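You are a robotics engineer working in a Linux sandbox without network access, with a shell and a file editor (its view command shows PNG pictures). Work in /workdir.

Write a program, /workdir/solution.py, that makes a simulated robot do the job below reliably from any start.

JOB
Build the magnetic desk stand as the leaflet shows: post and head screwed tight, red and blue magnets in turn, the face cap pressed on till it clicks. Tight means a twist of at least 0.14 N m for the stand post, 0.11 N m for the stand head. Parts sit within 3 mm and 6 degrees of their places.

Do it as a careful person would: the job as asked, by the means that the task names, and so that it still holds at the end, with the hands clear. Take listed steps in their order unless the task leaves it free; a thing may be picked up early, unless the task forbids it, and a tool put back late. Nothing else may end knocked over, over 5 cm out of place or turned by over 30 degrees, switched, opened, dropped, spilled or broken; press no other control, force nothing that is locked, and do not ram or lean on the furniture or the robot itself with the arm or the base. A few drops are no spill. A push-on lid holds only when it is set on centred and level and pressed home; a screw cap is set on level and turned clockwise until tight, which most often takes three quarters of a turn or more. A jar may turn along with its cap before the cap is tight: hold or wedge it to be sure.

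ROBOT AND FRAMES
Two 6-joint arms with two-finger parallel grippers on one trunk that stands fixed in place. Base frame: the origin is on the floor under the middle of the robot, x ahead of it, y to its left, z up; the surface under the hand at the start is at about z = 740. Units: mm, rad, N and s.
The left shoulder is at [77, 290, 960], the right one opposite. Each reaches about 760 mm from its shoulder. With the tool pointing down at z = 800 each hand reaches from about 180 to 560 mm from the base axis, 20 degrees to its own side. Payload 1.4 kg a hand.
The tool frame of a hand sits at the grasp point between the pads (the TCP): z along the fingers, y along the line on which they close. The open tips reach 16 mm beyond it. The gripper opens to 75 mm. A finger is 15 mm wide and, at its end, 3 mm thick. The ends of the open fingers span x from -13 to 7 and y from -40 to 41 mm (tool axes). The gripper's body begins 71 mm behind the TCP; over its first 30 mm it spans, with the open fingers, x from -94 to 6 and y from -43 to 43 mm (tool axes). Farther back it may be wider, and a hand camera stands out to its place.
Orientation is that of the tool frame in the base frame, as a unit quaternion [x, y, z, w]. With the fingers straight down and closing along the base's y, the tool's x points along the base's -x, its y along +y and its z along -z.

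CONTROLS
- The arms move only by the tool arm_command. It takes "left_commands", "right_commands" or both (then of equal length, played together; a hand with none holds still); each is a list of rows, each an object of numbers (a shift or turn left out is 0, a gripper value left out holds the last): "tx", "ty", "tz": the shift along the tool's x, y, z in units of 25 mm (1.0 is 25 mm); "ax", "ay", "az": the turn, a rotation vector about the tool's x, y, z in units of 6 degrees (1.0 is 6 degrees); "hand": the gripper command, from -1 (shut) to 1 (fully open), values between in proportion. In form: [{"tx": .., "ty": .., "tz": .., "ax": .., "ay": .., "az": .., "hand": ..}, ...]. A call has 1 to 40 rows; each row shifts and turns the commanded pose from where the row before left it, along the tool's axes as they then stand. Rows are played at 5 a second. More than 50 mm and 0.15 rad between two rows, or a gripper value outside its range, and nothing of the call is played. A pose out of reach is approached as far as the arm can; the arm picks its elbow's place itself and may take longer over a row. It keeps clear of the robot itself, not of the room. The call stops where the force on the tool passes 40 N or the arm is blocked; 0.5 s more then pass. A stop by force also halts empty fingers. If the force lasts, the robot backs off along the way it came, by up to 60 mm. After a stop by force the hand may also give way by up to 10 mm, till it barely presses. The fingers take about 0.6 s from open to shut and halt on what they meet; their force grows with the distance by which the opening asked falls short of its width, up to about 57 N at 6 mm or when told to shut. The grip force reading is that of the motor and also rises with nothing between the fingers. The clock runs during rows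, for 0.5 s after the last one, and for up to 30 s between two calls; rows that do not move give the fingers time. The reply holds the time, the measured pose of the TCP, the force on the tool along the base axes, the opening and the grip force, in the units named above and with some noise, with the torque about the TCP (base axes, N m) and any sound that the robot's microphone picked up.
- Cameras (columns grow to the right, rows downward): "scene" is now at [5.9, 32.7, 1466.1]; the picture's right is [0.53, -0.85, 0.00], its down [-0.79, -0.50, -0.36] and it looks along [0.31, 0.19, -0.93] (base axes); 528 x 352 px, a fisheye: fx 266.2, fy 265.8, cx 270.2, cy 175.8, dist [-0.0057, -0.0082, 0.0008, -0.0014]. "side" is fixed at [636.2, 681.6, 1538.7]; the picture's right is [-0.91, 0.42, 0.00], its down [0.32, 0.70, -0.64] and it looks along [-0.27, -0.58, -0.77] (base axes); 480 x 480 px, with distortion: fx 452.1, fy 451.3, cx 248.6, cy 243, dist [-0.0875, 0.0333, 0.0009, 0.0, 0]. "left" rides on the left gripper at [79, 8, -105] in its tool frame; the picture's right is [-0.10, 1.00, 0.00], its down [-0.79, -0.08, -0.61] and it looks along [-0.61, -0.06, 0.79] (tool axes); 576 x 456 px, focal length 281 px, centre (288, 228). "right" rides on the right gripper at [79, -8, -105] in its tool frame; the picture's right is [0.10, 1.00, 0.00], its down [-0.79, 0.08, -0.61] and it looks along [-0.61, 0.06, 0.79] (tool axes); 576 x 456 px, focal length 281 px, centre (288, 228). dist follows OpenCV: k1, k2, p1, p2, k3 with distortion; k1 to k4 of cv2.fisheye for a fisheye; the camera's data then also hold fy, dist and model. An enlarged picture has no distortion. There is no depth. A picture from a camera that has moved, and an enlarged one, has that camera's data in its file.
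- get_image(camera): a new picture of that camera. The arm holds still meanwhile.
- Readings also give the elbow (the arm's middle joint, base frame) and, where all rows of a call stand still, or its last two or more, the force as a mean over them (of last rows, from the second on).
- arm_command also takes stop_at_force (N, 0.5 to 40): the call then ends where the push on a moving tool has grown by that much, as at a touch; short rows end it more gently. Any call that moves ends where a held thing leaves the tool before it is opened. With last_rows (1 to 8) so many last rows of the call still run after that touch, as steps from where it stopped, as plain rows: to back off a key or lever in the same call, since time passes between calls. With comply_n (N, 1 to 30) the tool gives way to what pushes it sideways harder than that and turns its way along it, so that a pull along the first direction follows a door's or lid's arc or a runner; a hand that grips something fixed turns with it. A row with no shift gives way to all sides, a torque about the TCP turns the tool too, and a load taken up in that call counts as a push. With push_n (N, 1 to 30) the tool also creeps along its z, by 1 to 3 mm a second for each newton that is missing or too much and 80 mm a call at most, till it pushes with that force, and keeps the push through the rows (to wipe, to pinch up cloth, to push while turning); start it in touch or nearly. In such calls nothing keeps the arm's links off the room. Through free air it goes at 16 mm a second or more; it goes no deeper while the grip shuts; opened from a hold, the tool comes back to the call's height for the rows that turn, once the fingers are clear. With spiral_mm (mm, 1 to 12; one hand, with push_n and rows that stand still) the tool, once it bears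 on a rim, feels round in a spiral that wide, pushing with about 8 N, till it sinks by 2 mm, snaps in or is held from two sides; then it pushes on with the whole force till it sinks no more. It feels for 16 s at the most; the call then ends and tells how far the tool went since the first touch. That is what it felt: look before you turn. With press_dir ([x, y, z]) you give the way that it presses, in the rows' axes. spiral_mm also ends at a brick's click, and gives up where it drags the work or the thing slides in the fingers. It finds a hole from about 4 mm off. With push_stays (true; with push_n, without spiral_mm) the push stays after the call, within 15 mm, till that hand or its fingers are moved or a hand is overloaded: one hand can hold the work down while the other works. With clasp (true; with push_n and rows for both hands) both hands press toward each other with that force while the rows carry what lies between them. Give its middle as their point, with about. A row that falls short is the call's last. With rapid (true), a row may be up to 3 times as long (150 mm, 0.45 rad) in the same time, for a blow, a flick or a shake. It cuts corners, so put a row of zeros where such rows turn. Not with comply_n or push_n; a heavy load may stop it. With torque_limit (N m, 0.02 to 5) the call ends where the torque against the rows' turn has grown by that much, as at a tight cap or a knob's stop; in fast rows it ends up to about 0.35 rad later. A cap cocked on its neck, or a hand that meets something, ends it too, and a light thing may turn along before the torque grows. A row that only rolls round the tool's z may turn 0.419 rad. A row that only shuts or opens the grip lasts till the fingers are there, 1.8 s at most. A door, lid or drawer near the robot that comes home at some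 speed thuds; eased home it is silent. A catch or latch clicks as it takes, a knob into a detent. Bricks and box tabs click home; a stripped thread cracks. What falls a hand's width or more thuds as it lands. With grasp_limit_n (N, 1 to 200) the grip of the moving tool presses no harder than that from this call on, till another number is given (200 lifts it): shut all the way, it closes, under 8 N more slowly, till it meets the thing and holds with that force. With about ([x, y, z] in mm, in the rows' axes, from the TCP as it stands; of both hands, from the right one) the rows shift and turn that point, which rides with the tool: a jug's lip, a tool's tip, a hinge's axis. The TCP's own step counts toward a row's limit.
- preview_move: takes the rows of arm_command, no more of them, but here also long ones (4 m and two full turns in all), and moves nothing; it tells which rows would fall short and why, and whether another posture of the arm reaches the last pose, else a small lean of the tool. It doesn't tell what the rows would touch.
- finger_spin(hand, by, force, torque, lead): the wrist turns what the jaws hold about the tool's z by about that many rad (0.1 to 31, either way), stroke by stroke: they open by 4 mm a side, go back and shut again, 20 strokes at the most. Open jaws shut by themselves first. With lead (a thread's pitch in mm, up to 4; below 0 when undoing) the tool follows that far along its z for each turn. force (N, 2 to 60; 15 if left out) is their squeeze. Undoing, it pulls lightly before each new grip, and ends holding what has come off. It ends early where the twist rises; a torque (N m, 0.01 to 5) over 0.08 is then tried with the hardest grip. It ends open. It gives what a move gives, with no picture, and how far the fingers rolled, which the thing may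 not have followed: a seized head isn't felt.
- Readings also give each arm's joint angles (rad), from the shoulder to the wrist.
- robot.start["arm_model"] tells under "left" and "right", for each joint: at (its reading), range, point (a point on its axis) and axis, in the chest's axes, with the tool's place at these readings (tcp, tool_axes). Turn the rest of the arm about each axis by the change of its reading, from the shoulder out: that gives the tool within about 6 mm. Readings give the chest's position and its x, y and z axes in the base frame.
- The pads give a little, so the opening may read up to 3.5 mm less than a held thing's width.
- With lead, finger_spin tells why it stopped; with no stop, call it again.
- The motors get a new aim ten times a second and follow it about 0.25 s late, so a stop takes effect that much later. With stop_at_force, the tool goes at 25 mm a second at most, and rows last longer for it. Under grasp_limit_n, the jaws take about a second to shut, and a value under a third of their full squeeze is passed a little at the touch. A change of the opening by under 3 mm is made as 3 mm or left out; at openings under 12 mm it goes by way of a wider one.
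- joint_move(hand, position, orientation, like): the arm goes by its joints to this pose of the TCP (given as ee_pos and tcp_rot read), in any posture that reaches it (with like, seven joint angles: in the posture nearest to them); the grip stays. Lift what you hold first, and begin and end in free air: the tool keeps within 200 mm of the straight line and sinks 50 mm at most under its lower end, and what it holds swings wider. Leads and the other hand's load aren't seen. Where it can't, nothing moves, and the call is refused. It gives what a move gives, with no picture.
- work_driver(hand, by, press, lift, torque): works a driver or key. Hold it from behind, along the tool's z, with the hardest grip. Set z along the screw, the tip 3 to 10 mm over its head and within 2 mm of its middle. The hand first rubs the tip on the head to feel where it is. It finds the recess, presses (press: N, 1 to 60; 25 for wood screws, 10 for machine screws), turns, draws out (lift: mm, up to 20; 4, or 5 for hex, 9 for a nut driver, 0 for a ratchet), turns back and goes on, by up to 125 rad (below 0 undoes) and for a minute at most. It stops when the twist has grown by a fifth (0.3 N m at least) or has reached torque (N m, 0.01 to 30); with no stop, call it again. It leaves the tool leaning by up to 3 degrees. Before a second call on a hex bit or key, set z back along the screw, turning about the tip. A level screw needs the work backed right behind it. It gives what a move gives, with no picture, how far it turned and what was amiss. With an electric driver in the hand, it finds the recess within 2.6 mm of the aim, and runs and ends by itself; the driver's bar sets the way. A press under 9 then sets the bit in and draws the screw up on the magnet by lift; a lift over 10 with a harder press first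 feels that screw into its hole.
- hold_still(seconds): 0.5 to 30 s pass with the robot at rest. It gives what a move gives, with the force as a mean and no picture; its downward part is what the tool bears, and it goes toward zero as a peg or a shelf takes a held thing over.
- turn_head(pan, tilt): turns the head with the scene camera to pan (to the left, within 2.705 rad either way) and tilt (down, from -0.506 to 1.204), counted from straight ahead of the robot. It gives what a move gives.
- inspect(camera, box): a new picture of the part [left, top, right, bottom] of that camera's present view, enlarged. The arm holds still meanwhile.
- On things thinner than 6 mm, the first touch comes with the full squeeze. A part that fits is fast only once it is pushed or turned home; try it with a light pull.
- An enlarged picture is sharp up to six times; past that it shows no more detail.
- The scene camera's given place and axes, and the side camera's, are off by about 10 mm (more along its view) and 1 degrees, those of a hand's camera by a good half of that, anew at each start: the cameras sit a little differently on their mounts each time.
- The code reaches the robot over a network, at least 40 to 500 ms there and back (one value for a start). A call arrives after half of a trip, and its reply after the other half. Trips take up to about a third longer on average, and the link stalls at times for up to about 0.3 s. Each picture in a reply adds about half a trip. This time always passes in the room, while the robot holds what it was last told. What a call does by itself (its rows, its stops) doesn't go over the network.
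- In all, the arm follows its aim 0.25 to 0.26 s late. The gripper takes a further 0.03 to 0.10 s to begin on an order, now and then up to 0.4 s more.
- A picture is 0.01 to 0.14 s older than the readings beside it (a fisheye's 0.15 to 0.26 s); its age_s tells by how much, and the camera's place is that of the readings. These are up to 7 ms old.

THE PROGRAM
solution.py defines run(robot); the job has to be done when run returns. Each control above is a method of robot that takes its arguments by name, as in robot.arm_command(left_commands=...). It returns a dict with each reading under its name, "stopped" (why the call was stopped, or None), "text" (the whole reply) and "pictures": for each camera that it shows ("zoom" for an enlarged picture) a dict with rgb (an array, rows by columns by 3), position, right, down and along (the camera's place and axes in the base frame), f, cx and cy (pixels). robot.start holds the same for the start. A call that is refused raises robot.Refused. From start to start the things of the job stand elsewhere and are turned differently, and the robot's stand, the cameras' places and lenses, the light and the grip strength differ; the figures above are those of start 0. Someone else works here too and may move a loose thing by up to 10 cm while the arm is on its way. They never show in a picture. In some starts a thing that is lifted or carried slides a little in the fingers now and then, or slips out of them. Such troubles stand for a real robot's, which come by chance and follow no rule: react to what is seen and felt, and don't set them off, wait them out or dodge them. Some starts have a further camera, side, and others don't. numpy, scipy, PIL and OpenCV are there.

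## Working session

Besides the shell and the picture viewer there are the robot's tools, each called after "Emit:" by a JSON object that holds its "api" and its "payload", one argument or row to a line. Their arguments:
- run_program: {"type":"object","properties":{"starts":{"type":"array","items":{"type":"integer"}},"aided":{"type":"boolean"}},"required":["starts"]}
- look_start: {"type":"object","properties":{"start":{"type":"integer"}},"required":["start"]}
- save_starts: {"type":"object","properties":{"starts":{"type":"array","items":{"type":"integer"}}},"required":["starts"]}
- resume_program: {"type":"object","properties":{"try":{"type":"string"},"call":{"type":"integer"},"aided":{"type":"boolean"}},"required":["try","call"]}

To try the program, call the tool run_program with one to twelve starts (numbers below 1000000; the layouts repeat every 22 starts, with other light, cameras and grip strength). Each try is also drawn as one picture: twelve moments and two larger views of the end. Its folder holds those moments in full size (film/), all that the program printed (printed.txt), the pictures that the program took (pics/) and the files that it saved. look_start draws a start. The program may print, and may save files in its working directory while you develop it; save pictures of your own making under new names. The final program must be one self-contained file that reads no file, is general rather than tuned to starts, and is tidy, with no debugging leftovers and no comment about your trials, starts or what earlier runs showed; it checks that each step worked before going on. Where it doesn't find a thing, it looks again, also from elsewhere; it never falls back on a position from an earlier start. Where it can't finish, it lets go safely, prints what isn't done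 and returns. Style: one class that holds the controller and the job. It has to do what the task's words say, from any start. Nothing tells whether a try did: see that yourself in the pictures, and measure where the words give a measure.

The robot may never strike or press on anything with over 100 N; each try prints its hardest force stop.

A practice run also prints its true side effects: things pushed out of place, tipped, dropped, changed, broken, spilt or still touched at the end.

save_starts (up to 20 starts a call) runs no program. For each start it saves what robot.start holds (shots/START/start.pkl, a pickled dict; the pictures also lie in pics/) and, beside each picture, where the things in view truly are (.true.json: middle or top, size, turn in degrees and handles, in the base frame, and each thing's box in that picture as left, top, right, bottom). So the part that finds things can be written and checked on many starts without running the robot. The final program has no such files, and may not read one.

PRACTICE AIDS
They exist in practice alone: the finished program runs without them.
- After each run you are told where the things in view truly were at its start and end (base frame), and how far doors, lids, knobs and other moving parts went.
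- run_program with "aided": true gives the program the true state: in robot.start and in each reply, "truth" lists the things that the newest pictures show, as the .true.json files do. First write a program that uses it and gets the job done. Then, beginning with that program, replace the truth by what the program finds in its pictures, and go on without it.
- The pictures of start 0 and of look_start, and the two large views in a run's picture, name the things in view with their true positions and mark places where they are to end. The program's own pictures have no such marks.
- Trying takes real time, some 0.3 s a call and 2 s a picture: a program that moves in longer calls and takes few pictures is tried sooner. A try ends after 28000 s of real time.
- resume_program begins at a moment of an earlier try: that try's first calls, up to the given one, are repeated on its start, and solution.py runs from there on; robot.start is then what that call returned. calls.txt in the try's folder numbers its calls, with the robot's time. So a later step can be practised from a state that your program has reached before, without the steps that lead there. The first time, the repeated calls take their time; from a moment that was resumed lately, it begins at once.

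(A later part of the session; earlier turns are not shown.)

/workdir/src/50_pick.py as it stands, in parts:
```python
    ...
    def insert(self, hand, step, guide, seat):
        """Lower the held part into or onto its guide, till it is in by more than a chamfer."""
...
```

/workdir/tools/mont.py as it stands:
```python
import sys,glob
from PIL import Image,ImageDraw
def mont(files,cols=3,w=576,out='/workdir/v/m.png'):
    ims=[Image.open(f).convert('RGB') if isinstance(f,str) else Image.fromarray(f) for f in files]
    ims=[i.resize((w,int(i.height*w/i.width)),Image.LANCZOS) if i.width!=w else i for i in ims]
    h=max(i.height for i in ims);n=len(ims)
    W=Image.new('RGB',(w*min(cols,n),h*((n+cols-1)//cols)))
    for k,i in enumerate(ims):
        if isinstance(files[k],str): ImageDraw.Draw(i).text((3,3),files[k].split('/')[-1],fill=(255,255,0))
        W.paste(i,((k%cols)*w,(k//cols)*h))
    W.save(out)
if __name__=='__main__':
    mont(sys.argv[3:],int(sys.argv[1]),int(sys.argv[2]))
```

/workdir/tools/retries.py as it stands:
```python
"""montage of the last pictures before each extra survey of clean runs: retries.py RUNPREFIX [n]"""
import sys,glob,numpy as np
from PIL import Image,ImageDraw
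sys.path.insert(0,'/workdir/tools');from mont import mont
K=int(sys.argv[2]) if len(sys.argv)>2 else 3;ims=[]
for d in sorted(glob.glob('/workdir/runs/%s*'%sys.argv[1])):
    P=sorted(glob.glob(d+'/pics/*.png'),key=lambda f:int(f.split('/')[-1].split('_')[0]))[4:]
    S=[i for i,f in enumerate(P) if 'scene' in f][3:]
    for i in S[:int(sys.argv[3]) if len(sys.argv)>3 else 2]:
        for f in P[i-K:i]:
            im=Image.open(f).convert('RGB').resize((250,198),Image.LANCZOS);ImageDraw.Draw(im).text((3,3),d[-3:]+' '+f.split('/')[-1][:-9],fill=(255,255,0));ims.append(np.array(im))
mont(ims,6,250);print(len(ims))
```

Emit:
{"api": "run_program", "payload": {
  "starts": [444,445,446,447,448,449,450,451,452,453,454,455]
}}

```text
start 444: the program ran to its end; ended at 1832 s after 924 calls; force stops 0; side effects: none; picture: runs/055_start444/film.png
truly, at the start (base frame, mm): ballast weight middle [345.0, 185.0, 759.0], turned -87.0 degrees; ballast weight middle [410.0, 185.0, 759.0], turned -94.0 degrees; foot cover middle [458.0, 350.0, 764.0], turned -5.0 degrees; trim ring middle [365.0, 315.0, 757.0], turned -90.0 degrees; red magnet middle [301.0, -2.0, 758.0], turned 76.0 degrees; blue magnet middle [555.0, 2.0, 758.0], turned -70.0 degrees; red magnet middle [584.0, 68.0, 758.0], turned -68.0 degrees; blue magnet middle [370.0, -103.0, 758.0], turned -26.0 degrees; red magnet middle [400.0, -216.0, 758.0], turned -90.0 degrees; blue magnet middle [340.0, -216.0, 758.0], turned -90.0 degrees; stand post middle [515.0, 185.0, 800.0], turned -90.0 degrees; stand head middle [549.0, -128.0, 763.0], turned 178.0 degrees; face cap middle [538.0, -225.0, 760.0], turned -5.0 degrees; desk stand pallet middle [440.0, 50.0, 751.0], turned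 -90.0 degrees; stand foot middle [480.0, 50.0, 780.0], turned -90.0 degrees; desk stand leaflet middle [723.0, 96.0, 873.0], turned -95.0 degrees
truly, at the end (base frame, mm): ballast weight middle [465.0, 55.0, 763.0], turned -97.0 degrees; ballast weight middle [510.0, 49.0, 763.0], turned -97.0 degrees; foot cover middle [488.0, 51.0, 774.0], turned -59.0 degrees; trim ring middle [488.0, 51.0, 792.0], turned -128.0 degrees; red magnet middle [503.0, 62.0, 907.0], turned 110.0 degrees; blue magnet middle [487.0, 70.0, 907.0], turned -36.0 degrees; red magnet middle [490.0, 34.0, 907.0], turned -34.0 degrees; blue magnet middle [473.0, 41.0, 907.0], turned -20.0 degrees; stand post middle [488.0, 52.0, 845.0], turned -122.0 degrees; stand head middle [488.0, 52.0, 894.0], turned -175.0 degrees; face cap middle [488.0, 52.0, 909.0], turned 16.0 degrees
The desk stand is built.

start 445: the program ran to its end; ended at 1956 s after 1021 calls; force stops 0; side effects: none; picture: runs/055_start445/film.png
truly, at the start (base frame, mm): ballast weight middle [295.0, 185.0, 759.0], turned -87.0 degrees; ballast weight middle [360.0, 185.0, 759.0], turned -94.0 degrees; foot cover middle [457.0, 408.0, 763.0], turned -142.0 degrees; trim ring middle [315.0, 315.0, 757.0], turned -90.0 degrees; red magnet middle [241.0, -132.0, 758.0], turned 79.0 degrees; blue magnet middle [532.0, -125.0, 758.0], turned -122.0 degrees; red magnet middle [226.0, 136.0, 746.0], turned 94.0 degrees; blue magnet middle [265.0, 57.0, 758.0], turned -18.0 degrees; red magnet middle [350.0, -216.0, 758.0], turned -90.0 degrees; blue magnet middle [290.0, -216.0, 758.0], turned -90.0 degrees; stand post middle [465.0, 185.0, 800.0], turned -90.0 degrees; stand head middle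 [429.0, -102.0, 763.0], turned -43.0 degrees; face cap middle [465.0, -215.0, 760.0], turned -90.0 degrees; desk stand pallet middle [390.0, 50.0, 751.0], turned -90.0 degrees; stand foot middle [430.0, 50.0, 780.0], turned -90.0 degrees; desk stand leaflet middle [683.0, 129.0, 873.0], turned -82.0 degrees
truly, at the end (base frame, mm): ballast weight middle [454.0, 54.0, 763.0], turned -96.0 degrees; ballast weight middle [409.0, 59.0, 763.0], turned -96.0 degrees; foot cover middle [432.0, 56.0, 774.0], turned 140.0 degrees; trim ring middle [431.0, 56.0, 792.0], turned -140.0 degrees; red magnet middle [433.0, 38.0, 907.0], turned 124.0 degrees; blue magnet middle [447.0, 48.0, 907.0], turned -79.0 degrees; red magnet middle [416.0, 64.0, 907.0], turned 68.0 degrees; blue magnet middle [431.0, 74.0, 907.0], turned 52.0 degrees; red magnet middle [447.0, 66.0, 907.0], turned -57.0 degrees; blue magnet middle [416.0, 46.0, 907.0], turned -76.0 degrees; stand post middle [432.0, 56.0, 845.0], turned -127.0 degrees; stand head middle [432.0, 56.0, 894.0], turned -57.0 degrees; face cap middle [432.0, 56.0, 909.0], turned -63.0 degrees; blue t-shirt middle [557.0, 653.0, 784.0], its own corners (two of the hem, then the upper outer ends) [[463.0, 645.0, 743.0], [567.0, 671.0, 742.0], [476.0, 528.0, 752.0], [489.0, 712.0, 741.0]], the middle of its top edge [666.0, 621.0, 744.0], 12% lying open
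The desk stand is built.

start 446: the program ran to its end; ended at 2266 s after 1100 calls; force stops 0; side effects: none; picture: runs/055_start446/film.png
truly, at the start (base frame, mm): ballast weight middle [445.0, 235.0, 759.0], turned -87.0 degrees; ballast weight middle [510.0, 235.0, 759.0], turned -94.0 degrees; foot cover middle [569.0, 453.0, 764.0], turned 141.0 degrees; trim ring middle [465.0, 365.0, 757.0], turned -90.0 degrees; red magnet middle [457.0, -37.0, 758.0], turned 111.0 degrees; blue magnet middle [675.0, -92.0, 758.0], turned 127.0 degrees; red magnet middle [380.0, 156.0, 746.0], turned 88.0 degrees; blue magnet middle [384.0, 44.0, 746.0], turned 88.0 degrees; red magnet middle [500.0, -166.0, 758.0], turned -90.0 degrees; blue magnet middle [440.0, -166.0, 758.0], turned -90.0 degrees; stand post middle [615.0, 235.0, 800.0], turned -90.0 degrees; stand head middle [595.0, -24.0, 763.0], turned 178.0 degrees; face cap middle [711.0, -191.0, 755.0], turned 77.0 degrees; desk stand pallet middle [540.0, 100.0, 751.0], turned -90.0 degrees; stand foot middle [580.0, 100.0, 780.0], turned -90.0 degrees
truly, at the end (base frame, mm): ballast weight middle [555.0, 94.0, 763.0], turned -95.0 degrees; ballast weight middle [601.0, 90.0, 763.0], turned -95.0 degrees; foot cover middle [579.0, 92.0, 774.0], turned 86.0 degrees; trim ring middle [579.0, 92.0, 792.0], turned -120.0 degrees; red magnet middle [579.0, 74.0, 907.0], turned 130.0 degrees; blue magnet middle [579.0, 109.0, 907.0], turned 172.0 degrees; red magnet middle [564.0, 101.0, 907.0], turned -43.0 degrees; blue magnet middle [563.0, 83.0, 907.0], turned 165.0 degrees; red magnet middle [594.0, 100.0, 907.0], turned -62.0 degrees; blue magnet middle [595.0, 83.0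, 907.0], turned -21.0 degrees; stand post middle [579.0, 92.0, 845.0], turned -114.0 degrees; stand head middle [579.0, 92.0, 894.0], turned 180.0 degrees; face cap middle [579.0, 92.0, 909.0], turned 107.0 degrees
The desk stand is built.

start 447: the program ran to its end; ended at 1749 s after 923 calls; force stops 0; side effects: none; picture: runs/055_start447/film.png
truly, at the start (base frame, mm): ballast weight middle [345.0, 185.0, 759.0], turned -87.0 degrees; ballast weight middle [410.0, 185.0, 759.0], turned -94.0 degrees; foot cover middle [513.0, 380.0, 764.0], turned 39.0 degrees; trim ring middle [365.0, 315.0, 757.0], turned -90.0 degrees; red magnet middle [299.0, -129.0, 758.0], turned 13.0 degrees; blue magnet middle [374.0, -201.0, 758.0], turned 92.0 degrees; red magnet middle [550.0, -2.0, 758.0], turned -79.0 degrees; blue magnet middle [306.0, 39.0, 758.0], turned -81.0 degrees; red magnet middle [400.0, -216.0, 758.0], turned -90.0 degrees; blue magnet middle [340.0, -216.0, 758.0], turned -90.0 degrees; stand post middle [515.0, 185.0, 800.0], turned -90.0 degrees; stand head middle [471.0, -168.0, 763.0], turned 36.0 degrees; face cap middle [567.0, -246.0, 760.0], turned 119.0 degrees; desk stand pallet middle [440.0, 50.0, 751.0], turned -90.0 degrees; stand foot middle [480.0, 50.0, 780.0], turned -90.0 degrees
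truly, at the end (base frame, mm): ballast weight middle [503.0, 56.0, 763.0], turned -96.0 degrees; ballast weight middle [458.0, 61.0, 763.0], turned -95.0 degrees; foot cover middle [481.0, 58.0, 774.0], turned -23.0 degrees; trim ring middle [481.0, 58.0, 792.0], turned -126.0 degrees; red magnet middle [463.0, 59.0, 907.0], turned 38.0 degrees; blue magnet middle [499.0, 55.0, 907.0], turned 67.0 degrees; red magnet middle [492.0, 72.0, 907.0], turned -74.0 degrees; blue magnet middle [473.0, 74.0, 907.0], turned 5.0 degrees; red magnet middle [488.0, 41.0, 907.0], turned -62.0 degrees; blue magnet middle [471.0, 43.0, 907.0], turned -66.0 degrees; stand post middle [481.0, 58.0, 845.0], turned -119.0 degrees; stand head middle [481.0, 58.0, 894.0], turned 24.0 degrees; face cap middle [481.0, 58.0, 909.0], turned 157.0 degrees
The desk stand is built.

start 448: the program ran to its end; ended at 1941 s after 876 calls; force stops 0; side effects: none; picture: runs/055_start448/film.png
truly, at the start (base frame, mm): ballast weight middle [295.0, 285.0, 759.0], turned -87.0 degrees; ballast weight middle [360.0, 285.0, 759.0], turned -94.0 degrees; foot cover middle [415.0, 457.0, 764.0], turned 61.0 degrees; trim ring middle [315.0, 415.0, 757.0], turned -90.0 degrees; red magnet middle [537.0, -30.0, 758.0], turned -101.0 degrees; blue magnet middle [347.0, -32.0, 758.0], turned -16.0 degrees; red magnet middle [266.0, 8.0, 758.0], turned 21.0 degrees; blue magnet middle [295.0, 131.0, 758.0], turned -137.0 degrees; red magnet middle [350.0, -116.0, 758.0], turned -90.0 degrees; blue magnet middle [290.0, -116.0, 758.0], turned -90.0 degrees; stand post middle [465.0, 285.0, 800.0], turned -90.0 degrees; stand head middle [437.0, -68.0, 763.0], turned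 129.0 degrees; face cap middle [553.0, -159.0, 756.0], turned 153.0 degrees; desk stand pallet middle [390.0, 150.0, 751.0], turned -90.0 degrees; stand foot middle [430.0, 150.0, 780.0], turned -90.0 degrees; desk stand leaflet middle [689.0, 239.0, 873.0], turned -95.0 degrees
truly, at the end (base frame, mm): ballast weight middle [406.0, 166.0, 763.0], turned -97.0 degrees; ballast weight middle [451.0, 159.0, 763.0], turned -97.0 degrees; foot cover middle [429.0, 163.0, 774.0], turned -24.0 degrees; trim ring middle [429.0, 162.0, 792.0], turned -145.0 degrees; red magnet middle [418.0, 148.0, 907.0], turned -90.0 degrees; blue magnet middle [411.0, 165.0, 907.0], turned -64.0 degrees; red magnet middle [447.0, 160.0, 907.0], turned 60.0 degrees; blue magnet middle [436.0, 146.0, 907.0], turned -64.0 degrees; red magnet middle [422.0, 179.0, 907.0], turned -44.0 degrees; blue magnet middle [440.0, 177.0, 907.0], turned -68.0 degrees; stand post middle [429.0, 163.0, 845.0], turned -146.0 degrees; stand head middle [429.0, 163.0, 894.0], turned 143.0 degrees; face cap middle [429.0, 163.0, 909.0], turned -157.0 degrees; desk stand pallet middle [390.0, 150.0, 751.0], turned -90.0 degrees; stand foot middle [429.0, 163.0, 780.0], turned -97.0 degrees
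The desk stand is built.

start 449: the program ran to its end; ended at 2042 s after 964 calls; force stops 0; side effects: none; picture: runs/055_start449/film.png
truly, at the start (base frame, mm): ballast weight middle [295.0, 185.0, 759.0], turned -87.0 degrees; ballast weight middle [360.0, 185.0, 759.0], turned -94.0 degrees; foot cover middle [418.0, 368.0, 764.0], turned 38.0 degrees; trim ring middle [315.0, 315.0, 757.0], turned -90.0 degrees; red magnet middle [496.0, -70.0, 758.0], turned -85.0 degrees; blue magnet middle [367.0, -122.0, 758.0], turned 5.0 degrees; red magnet middle [466.0, -35.0, 758.0], turned 15.0 degrees; blue magnet middle [247.0, -102.0, 758.0], turned 154.0 degrees; red magnet middle [350.0, -216.0, 758.0], turned -90.0 degrees; blue magnet middle [290.0, -216.0, 758.0], turned -90.0 degrees; stand post middle [465.0, 185.0, 800.0], turned -90.0 degrees; stand head middle [429.0, -126.0, 763.0], turned -51.0 degrees; face cap middle [520.0, -218.0, 760.0], turned -85.0 degrees; desk stand pallet middle [390.0, 50.0, 751.0], turned -90.0 degrees; stand foot middle [430.0, 50.0, 780.0], turned -90.0 degrees; desk stand leaflet middle [684.0, 69.0, 873.0], turned -94.0 degrees
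truly, at the end (base frame, mm): ballast weight middle [425.0, 58.0, 763.0], turned -100.0 degrees; ballast weight middle [470.0, 49.0, 763.0], turned -100.0 degrees; foot cover middle [448.0, 54.0, 774.0], turned -18.0 degrees; trim ring middle [448.0, 53.0, 792.0], turned -141.0 degrees; red magnet middle [454.0, 37.0, 907.0], turned -88.0 degrees; blue magnet middle [465.0, 50.0, 907.0], turned -33.0 degrees; red magnet middle [431.0, 57.0, 907.0], turned 135.0 degrees; blue magnet middle [443.0, 71.0, 907.0], turned -118.0 degrees; red magnet middle [460.0, 67.0, 907.0], turned -91.0 degrees; blue magnet middle [436.0, 40.0, 907.0], turned -72.0 degrees; stand post middle [448.0, 53.0, 845.0], turned -131.0 degrees; stand head middle [448.0, 53.0, 894.0], turned -42.0 degrees; face cap middle [448.0, 53.0, 909.0], turned -53.0 degrees; blue t-shirt middle [557.0, 653.0, 784.0], its own corners (two of the hem, then the upper outer ends) [[463.0, 645.0, 743.0], [567.0, 671.0, 742.0], [476.0, 528.0, 752.0], [489.0, 712.0, 741.0]], the middle of its top edge [666.0, 621.0, 744.0], 12% lying open
The desk stand is built.

start 450: the program ran to its end; ended at 1901 s after 948 calls; force stops 0; side effects: none; picture: runs/055_start450/film.png
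truly, at the start (base frame, mm): ballast weight middle [245.0, 185.0, 759.0], turned -87.0 degrees; ballast weight middle [310.0, 185.0, 759.0], turned -94.0 degrees; foot cover middle [423.0, 368.0, 764.0], turned -14.0 degrees; trim ring middle [265.0, 315.0, 757.0], turned -90.0 degrees; red magnet middle [472.0, 30.0, 758.0], turned 131.0 degrees; blue magnet middle [489.0, -204.0, 758.0], turned 163.0 degrees; red magnet middle [226.0, -29.0, 758.0], turned -85.0 degrees; blue magnet middle [205.0, 17.0, 758.0], turned -81.0 degrees; red magnet middle [300.0, -216.0, 758.0], turned -90.0 degrees; blue magnet middle [240.0, -216.0, 758.0], turned -90.0 degrees; stand post middle [415.0, 185.0, 800.0], turned -90.0 degrees; stand head middle [430.0, -98.0, 763.0], turned -95.0 degrees; face cap middle [415.0, -215.0, 760.0], turned -90.0 degrees; stand foot middle [380.0, 50.0, 780.0], turned -90.0 degrees; desk stand pallet middle [340.0, 50.0, 751.0], turned -90.0 degrees; desk stand leaflet middle [645.0, 102.0, 873.0], turned -94.0 degrees
truly, at the end (base frame, mm): ballast weight middle [353.0, 59.0, 763.0], turned -98.0 degrees; ballast weight middle [398.0, 54.0, 763.0], turned -98.0 degrees; foot cover middle [376.0, 56.0, 774.0], turned -71.0 degrees; trim ring middle [375.0, 56.0, 792.0], turned -101.0 degrees; red magnet middle [363.0, 43.0, 907.0], turned 144.0 degrees; blue magnet middle [380.0, 39.0, 907.0], turned 176.0 degrees; red magnet middle [371.0, 73.0, 907.0], turned -43.0 degrees; blue magnet middle [358.0, 60.0, 907.0], turned 176.0 degrees; red magnet middle [393.0, 52.0, 907.0], turned -85.0 degrees; blue magnet middle [388.0, 69.0, 907.0], turned -45.0 degrees; stand post middle [376.0, 56.0, 845.0], turned -144.0 degrees; stand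 head middle [376.0, 56.0, 894.0], turned -104.0 degrees; face cap middle [376.0, 56.0, 909.0], turned -59.0 degrees; blue t-shirt middle [507.0, 653.0, 784.0], its own corners (two of the hem, then the upper outer ends) [[413.0, 645.0, 743.0], [517.0, 671.0, 742.0], [426.0, 528.0, 752.0], [439.0, 712.0, 741.0]], the middle of its top edge [616.0, 621.0, 744.0], 12% lying open
The desk stand is built.

start 451: the program ran to its end; ended at 1781 s after 944 calls; force stops 0; side effects: none; picture: runs/055_start451/film.png
truly, at the start (base frame, mm): ballast weight middle [295.0, 135.0, 759.0], turned -87.0 degrees; ballast weight middle [360.0, 135.0, 759.0], turned -94.0 degrees; foot cover middle [455.0, 265.0, 764.0], turned -90.0 degrees; trim ring middle [315.0, 265.0, 757.0], turned -90.0 degrees; red magnet middle [295.0, 63.0, 758.0], turned 163.0 degrees; blue magnet middle [397.0, -246.0, 758.0], turned -23.0 degrees; red magnet middle [259.0, -195.0, 758.0], turned 69.0 degrees; blue magnet middle [343.0, -133.0, 758.0], turned 144.0 degrees; red magnet middle [350.0, -266.0, 758.0], turned -90.0 degrees; blue magnet middle [290.0, -266.0, 758.0], turned -90.0 degrees; stand post middle [465.0, 135.0, 800.0], turned -90.0 degrees; stand head middle [258.0, -105.0, 763.0], turned 119.0 degrees; face cap middle [551.0, -278.0, 757.0], turned 41.0 degrees; desk stand pallet middle [390.0, 0.0, 751.0], turned -90.0 degrees; stand foot middle [430.0, 0.0, 780.0], turned -90.0 degrees; desk stand leaflet middle [693.0, 25.0, 873.0], turned -95.0 degrees
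truly, at the end (base frame, mm): ballast weight middle [465.0, -3.0, 763.0], turned -97.0 degrees; ballast weight middle [420.0, 2.0, 763.0], turned -97.0 degrees; foot cover middle [443.0, 0.0, 774.0], turned -97.0 degrees; trim ring middle [443.0, 0.0, 792.0], turned -118.0 degrees; red magnet middle [427.0, 6.0, 907.0], turned 172.0 degrees; blue magnet middle [460.0, -7.0, 907.0], turned 46.0 degrees; red magnet middle [457.0, 11.0, 907.0], turned 105.0 degrees; blue magnet middle [441.0, 17.0, 907.0], turned 120.0 degrees; red magnet middle [446.0, -18.0, 907.0], turned -51.0 degrees; blue magnet middle [429.0, -12.0, 907.0], turned -71.0 degrees; stand post middle [443.0, 0.0, 845.0], turned -129.0 degrees; stand head middle [443.0, 0.0, 894.0], turned 129.0 degrees; face cap middle [443.0, 0.0, 909.0], turned 75.0 degrees; blue t-shirt middle [557.0, 603.0, 784.0], its own corners (two of the hem, then the upper outer ends) [[463.0, 595.0, 743.0], [567.0, 621.0, 742.0], [476.0, 478.0, 752.0], [489.0, 662.0, 741.0]], the middle of its top edge [666.0, 571.0, 744.0], 12% lying open
The desk stand is built.

start 452: the program ran to its end; ended at 2034 s after 976 calls; force stops 0; side effects: none; picture: runs/055_start452/film.png
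truly, at the start (base frame, mm): ballast weight middle [395.0, 135.0, 759.0], turned -87.0 degrees; ballast weight middle [460.0, 135.0, 759.0], turned -94.0 degrees; foot cover middle [583.0, 346.0, 764.0], turned 68.0 degrees; trim ring middle [415.0, 265.0, 757.0], turned -90.0 degrees; red magnet middle [435.0, -234.0, 758.0], turned 127.0 degrees; blue magnet middle [386.0, -229.0, 758.0], turned 179.0 degrees; red magnet middle [356.0, -179.0, 758.0], turned -164.0 degrees; blue magnet middle [330.0, 15.0, 746.0], turned -90.0 degrees; red magnet middle [450.0, -266.0, 758.0], turned -90.0 degrees; blue magnet middle [390.0, -266.0, 758.0], turned -90.0 degrees; stand post middle [565.0, 135.0, 800.0], turned -90.0 degrees; stand head middle [531.0, -188.0, 763.0], turned -167.0 degrees; face cap middle [656.0, -264.0, 756.0], turned 26.0 degrees; desk stand pallet middle [490.0, 0.0, 751.0], turned -90.0 degrees; stand foot middle [530.0, 0.0, 780.0], turned -90.0 degrees
truly, at the end (base frame, mm): ballast weight middle [566.0, -23.0, 763.0], turned -108.0 degrees; ballast weight middle [523.0, -8.0, 763.0], turned -108.0 degrees; foot cover middle [545.0, -16.0, 774.0], turned 20.0 degrees; trim ring middle [545.0, -16.0, 792.0], turned -134.0 degrees; red magnet middle [531.0, -28.0, 907.0], turned 147.0 degrees; blue magnet middle [548.0, -33.0, 907.0], turned 178.0 degrees; red magnet middle [562.0, -22.0, 907.0], turned 166.0 degrees; blue magnet middle [559.0, -4.0, 907.0], turned -94.0 degrees; red magnet middle [541.0, 2.0, 907.0], turned -59.0 degrees; blue magnet middle [528.0, -10.0, 907.0], turned -29.0 degrees; stand post middle [545.0, -16.0, 845.0], turned -132.0 degrees; stand head middle [545.0, -16.0, 894.0], turned -169.0 degrees;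 face cap middle [545.0, -16.0, 909.0], turned 68.0 degrees
The desk stand is built.

start 453: the program ran to its end; ended at 1878 s after 1042 calls; force stops 0; side effects: none; picture: runs/055_start453/film.png
truly, at the start (base frame, mm): ballast weight middle [395.0, 235.0, 759.0], turned -87.0 degrees; ballast weight middle [460.0, 235.0, 759.0], turned -94.0 degrees; foot cover middle [534.0, 410.0, 764.0], turned 35.0 degrees; trim ring middle [415.0, 365.0, 757.0], turned -90.0 degrees; red magnet middle [613.0, -61.0, 758.0], turned -76.0 degrees; blue magnet middle [657.0, 29.0, 746.0], turned -169.0 degrees; red magnet middle [626.0, -32.0, 758.0], turned 173.0 degrees; blue magnet middle [486.0, -58.0, 758.0], turned 108.0 degrees; red magnet middle [450.0, -166.0, 758.0], turned -90.0 degrees; blue magnet middle [390.0, -166.0, 758.0], turned -90.0 degrees; stand post middle [565.0, 235.0, 800.0], turned -90.0 degrees; stand head middle [389.0, -94.0, 763.0], turned -161.0 degrees; face cap middle [588.0, -209.0, 760.0], turned -140.0 degrees; desk stand pallet middle [490.0, 100.0, 751.0], turned -90.0 degrees; stand foot middle [530.0, 100.0, 780.0], turned -90.0 degrees
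truly, at the end (base frame, mm): ballast weight middle [537.0, 93.0, 763.0], turned -97.0 degrees; ballast weight middle [491.0, 100.0, 763.0], turned -97.0 degrees; foot cover middle [514.0, 97.0, 774.0], turned -13.0 degrees; trim ring middle [514.0, 96.0, 792.0], turned -136.0 degrees; red magnet middle [532.0, 94.0, 907.0], turned -65.0 degrees; blue magnet middle [496.0, 99.0, 907.0], turned 155.0 degrees; red magnet middle [507.0, 113.0, 907.0], turned -177.0 degrees; blue magnet middle [521.0, 80.0, 907.0], turned 180.0 degrees; red magnet middle [503.0, 82.0, 907.0], turned -58.0 degrees; blue magnet middle [525.0, 111.0, 907.0], turned -67.0 degrees; stand post middle [514.0, 96.0, 845.0], turned -133.0 degrees; stand head middle [514.0, 96.0, 894.0], turned -158.0 degrees; face cap middle [514.0, 96.0, 909.0], turned -103.0 degrees
The desk stand is built.

start 454: the program ran to its end; ended at 1917 s after 1000 calls; force stops 0; side effects: none; picture: runs/055_start454/film.png
truly, at the start (base frame, mm): ballast weight middle [295.0, 135.0, 759.0], turned -87.0 degrees; ballast weight middle [360.0, 135.0, 759.0], turned -94.0 degrees; foot cover middle [444.0, 309.0, 764.0], turned 135.0 degrees; trim ring middle [315.0, 265.0, 757.0], turned -90.0 degrees; red magnet middle [539.0, -224.0, 758.0], turned 158.0 degrees; blue magnet middle [570.0, -237.0, 746.0], turned -83.0 degrees; red magnet middle [318.0, -147.0, 758.0], turned 61.0 degrees; blue magnet middle [226.0, -58.0, 746.0], turned 89.0 degrees; red magnet middle [350.0, -266.0, 758.0], turned -90.0 degrees; blue magnet middle [290.0, -266.0, 758.0], turned -90.0 degrees; stand post middle [465.0, 135.0, 800.0], turned -90.0 degrees; stand head middle [422.0, -144.0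, 763.0], turned -18.0 degrees; face cap middle [513.0, -315.0, 760.0], turned 124.0 degrees; desk stand pallet middle [390.0, 0.0, 751.0], turned -90.0 degrees; stand foot middle [430.0, 0.0, 780.0], turned -90.0 degrees
truly, at the end (base frame, mm): ballast weight middle [409.0, -3.0, 763.0], turned -98.0 degrees; ballast weight middle [455.0, -10.0, 763.0], turned -98.0 degrees; foot cover middle [433.0, -7.0, 774.0], turned 87.0 degrees; trim ring middle [432.0, -7.0, 792.0], turned -131.0 degrees; red magnet middle [420.0, -21.0, 907.0], turned -173.0 degrees; blue magnet middle [445.0, 6.0, 907.0], turned -73.0 degrees; red magnet middle [450.0, -12.0, 907.0], turned 69.0 degrees; blue magnet middle [437.0, -25.0, 907.0], turned 0.0 degrees; red magnet middle [427.0, 10.0, 907.0], turned -52.0 degrees; blue magnet middle [415.0, -3.0, 907.0], turned -53.0 degrees; stand post middle [433.0, -7.0, 845.0], turned -143.0 degrees; stand head middle [433.0, -7.0, 894.0], turned -44.0 degrees; face cap middle [433.0, -7.0, 909.0], turned 178.0 degrees; blue t-shirt middle [557.0, 603.0, 784.0], its own corners (two of the hem, then the upper outer ends) [[463.0, 595.0, 743.0], [567.0, 621.0, 742.0], [476.0, 478.0, 752.0], [489.0, 662.0, 741.0]], the middle of its top edge [666.0, 571.0, 744.0], 12% lying open
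The desk stand is built.

start 455: the program ran to its end; ended at 2002 s after 1026 calls; force stops 0; side effects: none; picture: runs/055_start455/film.png
truly, at the start (base frame, mm): ballast weight middle [295.0, 135.0, 759.0], turned -87.0 degrees; ballast weight middle [360.0, 135.0, 759.0], turned -94.0 degrees; foot cover middle [412.0, 326.0, 764.0], turned -166.0 degrees; trim ring middle [315.0, 265.0, 757.0], turned -90.0 degrees; red magnet middle [560.0, 76.0, 746.0], turned -64.0 degrees; blue magnet middle [228.0, -200.0, 746.0], turned 85.0 degrees; red magnet middle [537.0, -35.0, 758.0], turned 176.0 degrees; blue magnet middle [314.0, -159.0, 758.0], turned -175.0 degrees; red magnet middle [350.0, -266.0, 758.0], turned -90.0 degrees; blue magnet middle [290.0, -266.0, 758.0], turned -90.0 degrees; stand post middle [465.0, 135.0, 800.0], turned -90.0 degrees; stand head middle [455.0, -176.0, 763.0], turned -23.0 degrees; face cap middle [509.0, -290.0, 760.0], turned -62.0 degrees; desk stand pallet middle [390.0, 0.0, 751.0], turned -90.0 degrees; stand foot middle [430.0, 0.0, 780.0], turned -90.0 degrees; desk stand leaflet middle [684.0, 68.0, 873.0], turned -90.0 degrees
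truly, at the end (base frame, mm): ballast weight middle [397.0, 6.0, 763.0], turned -99.0 degrees; ballast weight middle [442.0, -1.0, 763.0], turned -99.0 degrees; foot cover middle [421.0, 3.0, 774.0], turned 145.0 degrees; trim ring middle [420.0, 3.0, 792.0], turned -124.0 degrees; red magnet middle [438.0, 7.0, 907.0], turned -81.0 degrees; blue magnet middle [433.0, -10.0, 907.0], turned 104.0 degrees; red magnet middle [415.0, -15.0, 907.0], turned -169.0 degrees; blue magnet middle [425.0, 20.0, 907.0], turned -128.0 degrees; red magnet middle [408.0, 16.0, 907.0], turned -46.0 degrees; blue magnet middle [403.0, -1.0, 907.0], turned -36.0 degrees; stand post middle [420.0, 3.0, 845.0], turned -124.0 degrees; stand head middle [420.0, 3.0, 894.0], turned -16.0 degrees; face cap middle [420.0, 3.0, 909.0], turned -21.0 degrees; blue t-shirt middle [557.0, 603.0, 784.0], its own corners (two of the hem, then the upper outer ends) [[463.0, 595.0, 743.0], [567.0, 621.0, 742.0], [476.0, 478.0, 752.0], [489.0, 662.0, 741.0]], the middle of its top edge [666.0, 571.0, 744.0], 12% lying open
The desk stand is built.
```

```bash
cd /workdir && cat > /tmp/chk.py <<'E'
import numpy as np
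D={445:((432,56),[(433,38),(416,64),(447,66)],[(447,48),(431,74),(416,46)]),
446:((579,92),[(579,74),(564,101),(594,100)],[(579,109),(563,83),(595,83)]),
447:((481,58),[(463,59),(492,72),(488,41)],[(499,55),(473,74),(471,43)]),
448:((429,163),[(418,148),(447,160),(422,179)],[(411,165),(436,146),(440,177)]),
449:((448,53),[(454,37),(431,57),(460,67)],[(465,50),(443,71),(436,40)]),
450:((376,56),[(363,43),(371,73),(393,52)],[(380,39),(358,60),(388,69)]),
451:((443,0),[(427,6),(457,11),(446,-18)],[(460,-7),(441,17),(429,-12)]),
452:((545,-16),[(531,-28),(562,-22),(541,2)],[(548,-33),(559,-4),(528,-10)]),
453:((514,96),[(532,94),(507,113),(503,82)],[(496,99),(521,80),(525,111)]),
454:((433,-7),[(420,-21),(450,-12),(427,10)],[(445,6),(437,-25),(415,-3)]),
455:((420,3),[(438,7),(415,-15),(408,16)],[(433,-10),(425,20),(403,-1)])}
for s,(c,r,b) in D.items():
    m=sorted((np.degrees(np.arctan2(p[1]-c[1],p[0]-c[0])),k,np.hypot(p[1]-c[1],p[0]-c[0])) for k,l in (('R',r),('B',b)) for p in l)
    print(s,''.join(x[1] for x in m),np.round(np.diff([x[0] for x in m])),np.round([x[2] for x in m],1))
E
python3 /tmp/chk.py; for d in runs/055_start*; do echo -n "$d "; grep -c turn_head $d/calls.txt; done
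python3 tools/retries.py 055 3 4 && cp v/m.png v/retries055.png
d=runs/055_start444; python3 tools/mont.py 5 300 $(ls $d/pics/*.png | awk -F/ '{split($NF,a,"_");print a[1]+0, $0}' | sort -n | tail -9 | cut -d' ' -f2) $d/film/$(ls $d/film | tail -1); cp v/m.png v/end444.png; md5sum solution.py runs/055_start444/solution.py
```

```text
445 BRBRBR [61. 59. 62. 59. 60.] [18.9 18.  17.  18.  18.  17.9]
446 BRBRBR [61. 61. 57. 62. 59.] [18.4 18.  18.4 17.  17.  17.5]
447 BRBRBR [56. 58. 61. 65. 60.] [18.  18.4 18.2 17.8 17.9 18. ]
448 RBRBRB [59. 58. 61. 62. 60.] [18.6 18.4 18.2 17.8 17.5 18.1]
449 BRBRBR [63. 59. 59. 56. 61.] [17.7 17.1 17.3 18.4 18.7 17.5]
450 RBRBRB [58. 64. 61. 59. 61.] [18.4 17.5 17.5 17.7 17.7 18.4]
451 BRBRBR [59. 58. 61. 59. 63.] [18.4 18.2 18.4 17.8 17.1 17.1]
452 RBRBRB [59. 61. 60. 62. 58.] [18.4 17.3 18.  18.4 18.4 18. ]
453 RBRBRB [62. 60. 60. 59. 58.] [17.8 17.5 18.1 18.6 18.4 18.2]
454 RBRBRB [55. 61. 64. 62. 58.] [19.1 18.4 17.7 17.7 18.  18.4]
455 BRBRBR [61. 61. 58. 61. 59.] [17.5 18.7 18.4 18.4 17.7 17.7]
runs/055_start444 3
runs/055_start445 5
runs/055_start446 4
runs/055_start447 3
runs/055_start448 3
runs/055_start449 4
runs/055_start450 3
runs/055_start451 4
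runs/055_start452 3
runs/055_start453 4
runs/055_start454 4
runs/055_start455 5
27
c7ab31b354364c5cc54ae647bff49be3  solution.py
c7ab31b354364c5cc54ae647bff49be3  runs/055_start444/solution.py
```

View /workdir/v/end444.png

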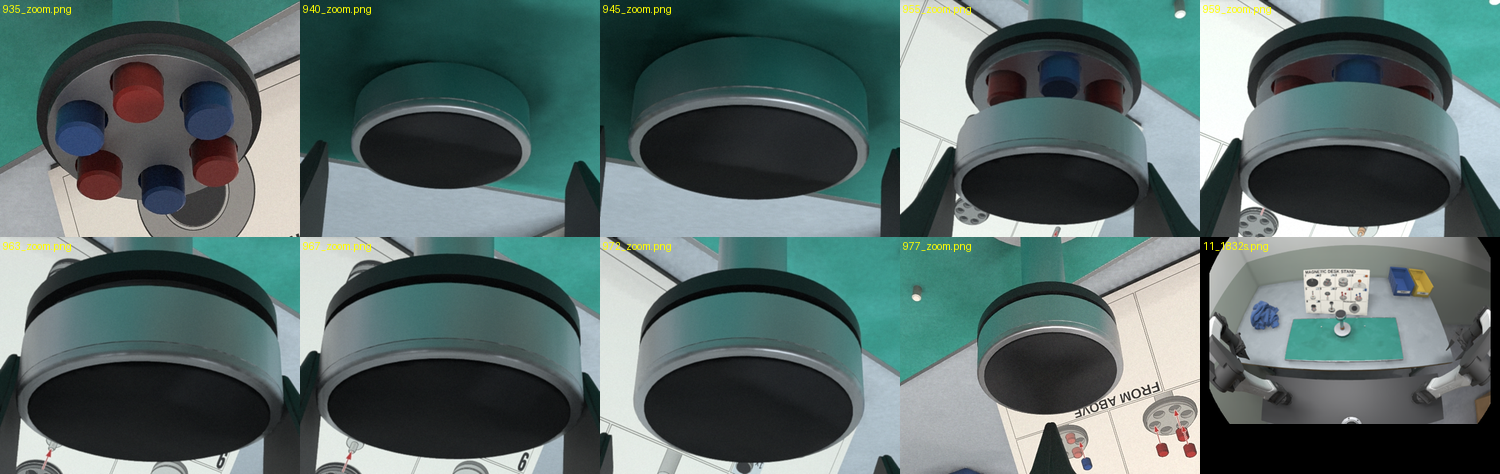

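View /workdir/v/retries055.png

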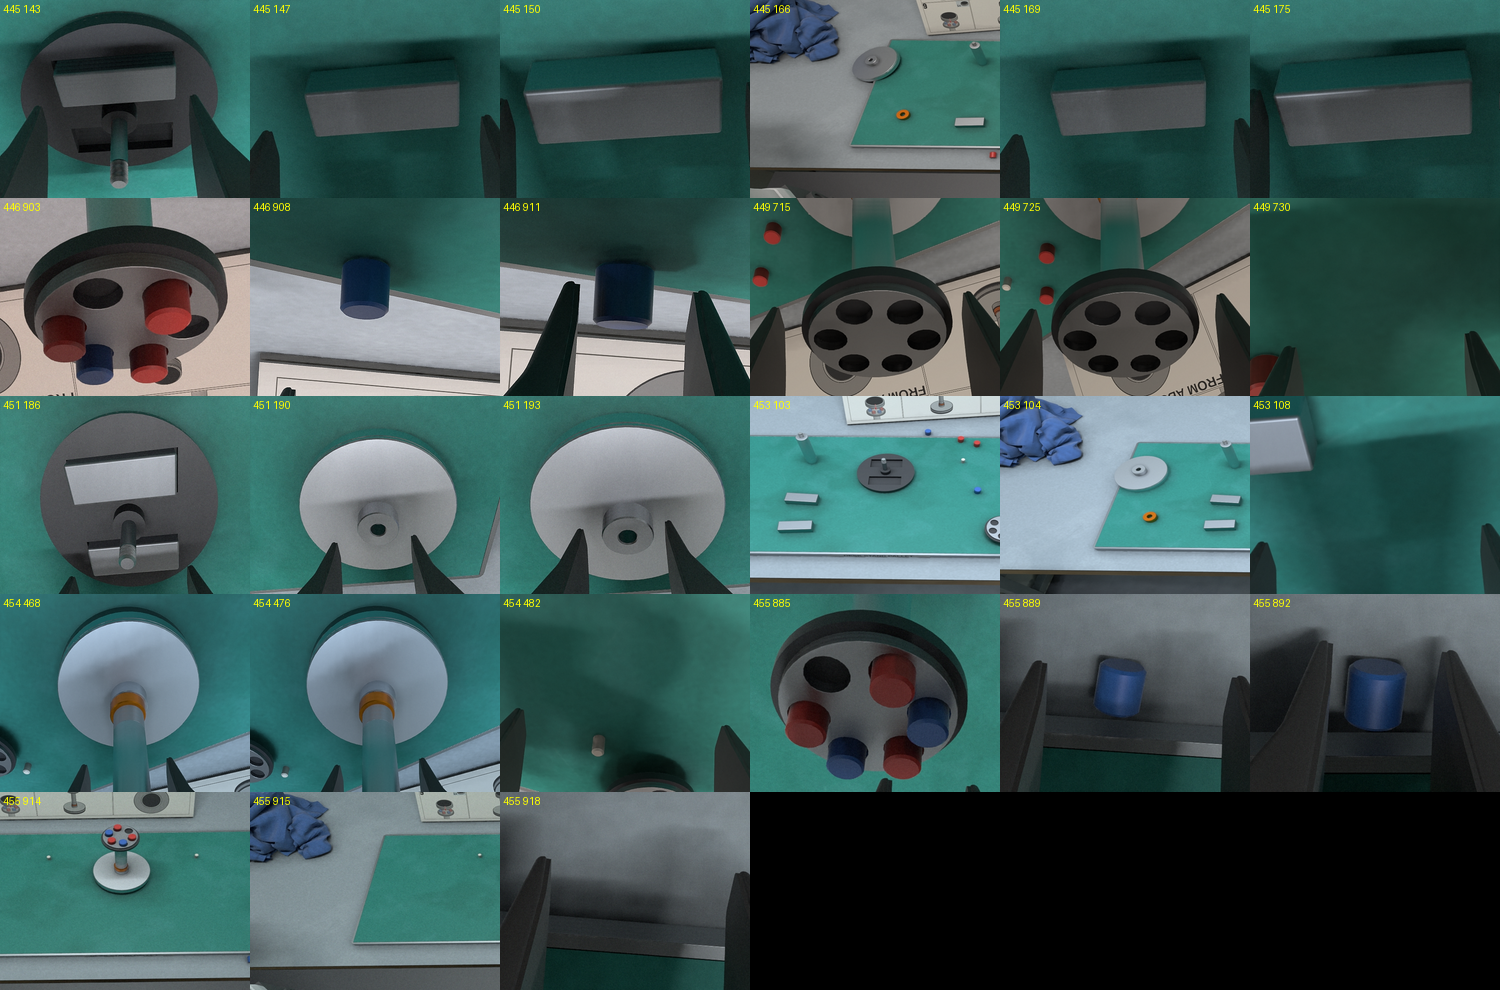

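```bash
cd /workdir && cat > /tmp/after.py <<'E'
import sys,glob,numpy as np
from PIL import Image,ImageDraw
sys.path.insert(0,'/workdir/tools');from mont import mont
ims=[]
num=lambda f:int(f.split('/')[-1].split('_')[0])
for s,k in (('445',2),('446',2),('446',1),('451',3),('451',2),('455',1)):
    d='/workdir/runs/055_start'+s
    P=sorted(glob.glob(d+'/pics/*.png'),key=num)[4:]
    S=[i for i,f in enumerate(P) if 'scene' in f][2:]
    for i in (S+[None])[:3]:
        if i is None: ims.append(np.zeros((300,400,3),np.uint8));continue
        f=P[i+k];im=Image.open(f).convert('RGB').resize((400,300),Image.LANCZOS);ImageDraw.Draw(im).text((3,3),s+' '+f.split('/')[-1][:-4],fill=(255,255,0));ims.append(np.array(im))
mont(ims,6,330)
for s in ('445','446','451','455'):
    L=[l.split() for l in open('/workdir/runs/055_start%s/calls.txt'%s)]
    for i in [i for i,l in enumerate(L) if 'turn_head' in l][3:]:
        k=max(j for j in range(i) if 'inspect' in L[j])
        print(s,'calls',L[k][0],'..',L[i][0],'durations',np.diff([float(l[1]) for l in L[k:i]]).round(1))
E
python3 /tmp/after.py
```

```text
445 calls 124 .. 133 durations [1.5 1.4 1.4 1.9 2.7 1.5 3.6 4.4]
445 calls 146 .. 164 durations [1.6 1.3 1.4 1.3 1.4 1.3 1.4 1.3 1.4 1.4 1.3 2.  2.5 2.3 3.6 2.6 4.3]
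446 calls 848 .. 867 durations [2.  1.6 1.6 1.7 2.  1.5 1.8 1.8 1.5 1.6 1.6 1.8 2.1 1.2 1.8 2.6 3.  5.7]
451 calls 164 .. 173 durations [1.7 1.4 1.4 1.9 1.7 2.8 3.  3.6]
455 calls 831 .. 849 durations [1.6 1.3 1.4 1.4 1.3 1.4 1.4 1.3 1.4 1.6 1.3 1.4 1.  1.6 2.3 4.3 4.1]
455 calls 857 .. 863 durations [2.6 1.3 3.6 3.6 4.2]
```

View /workdir/v/m.png

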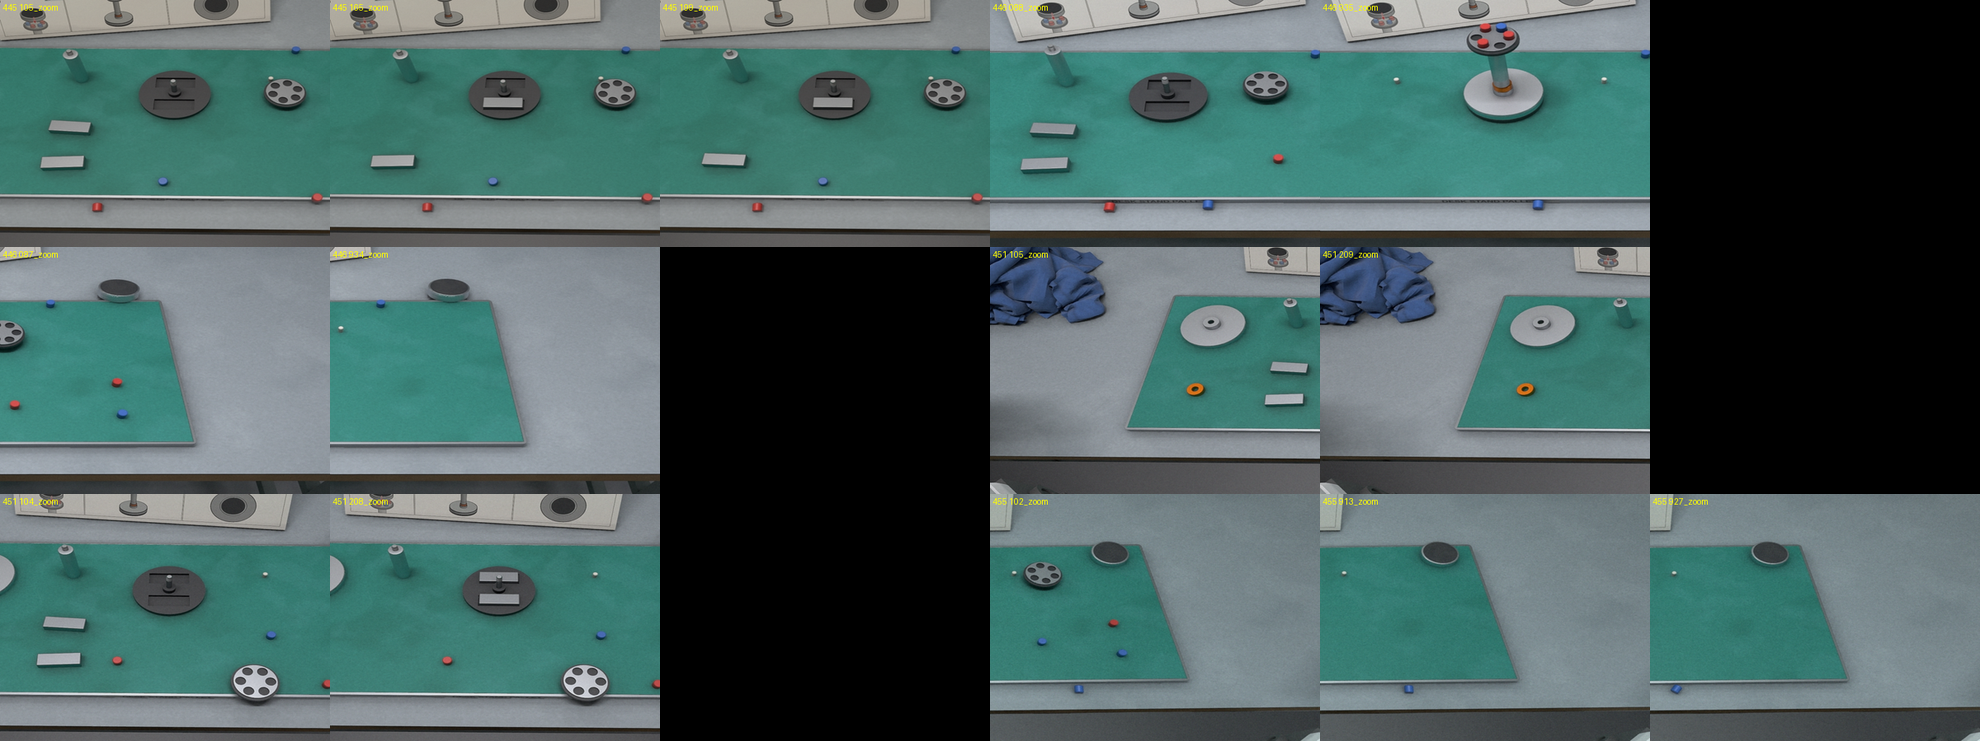

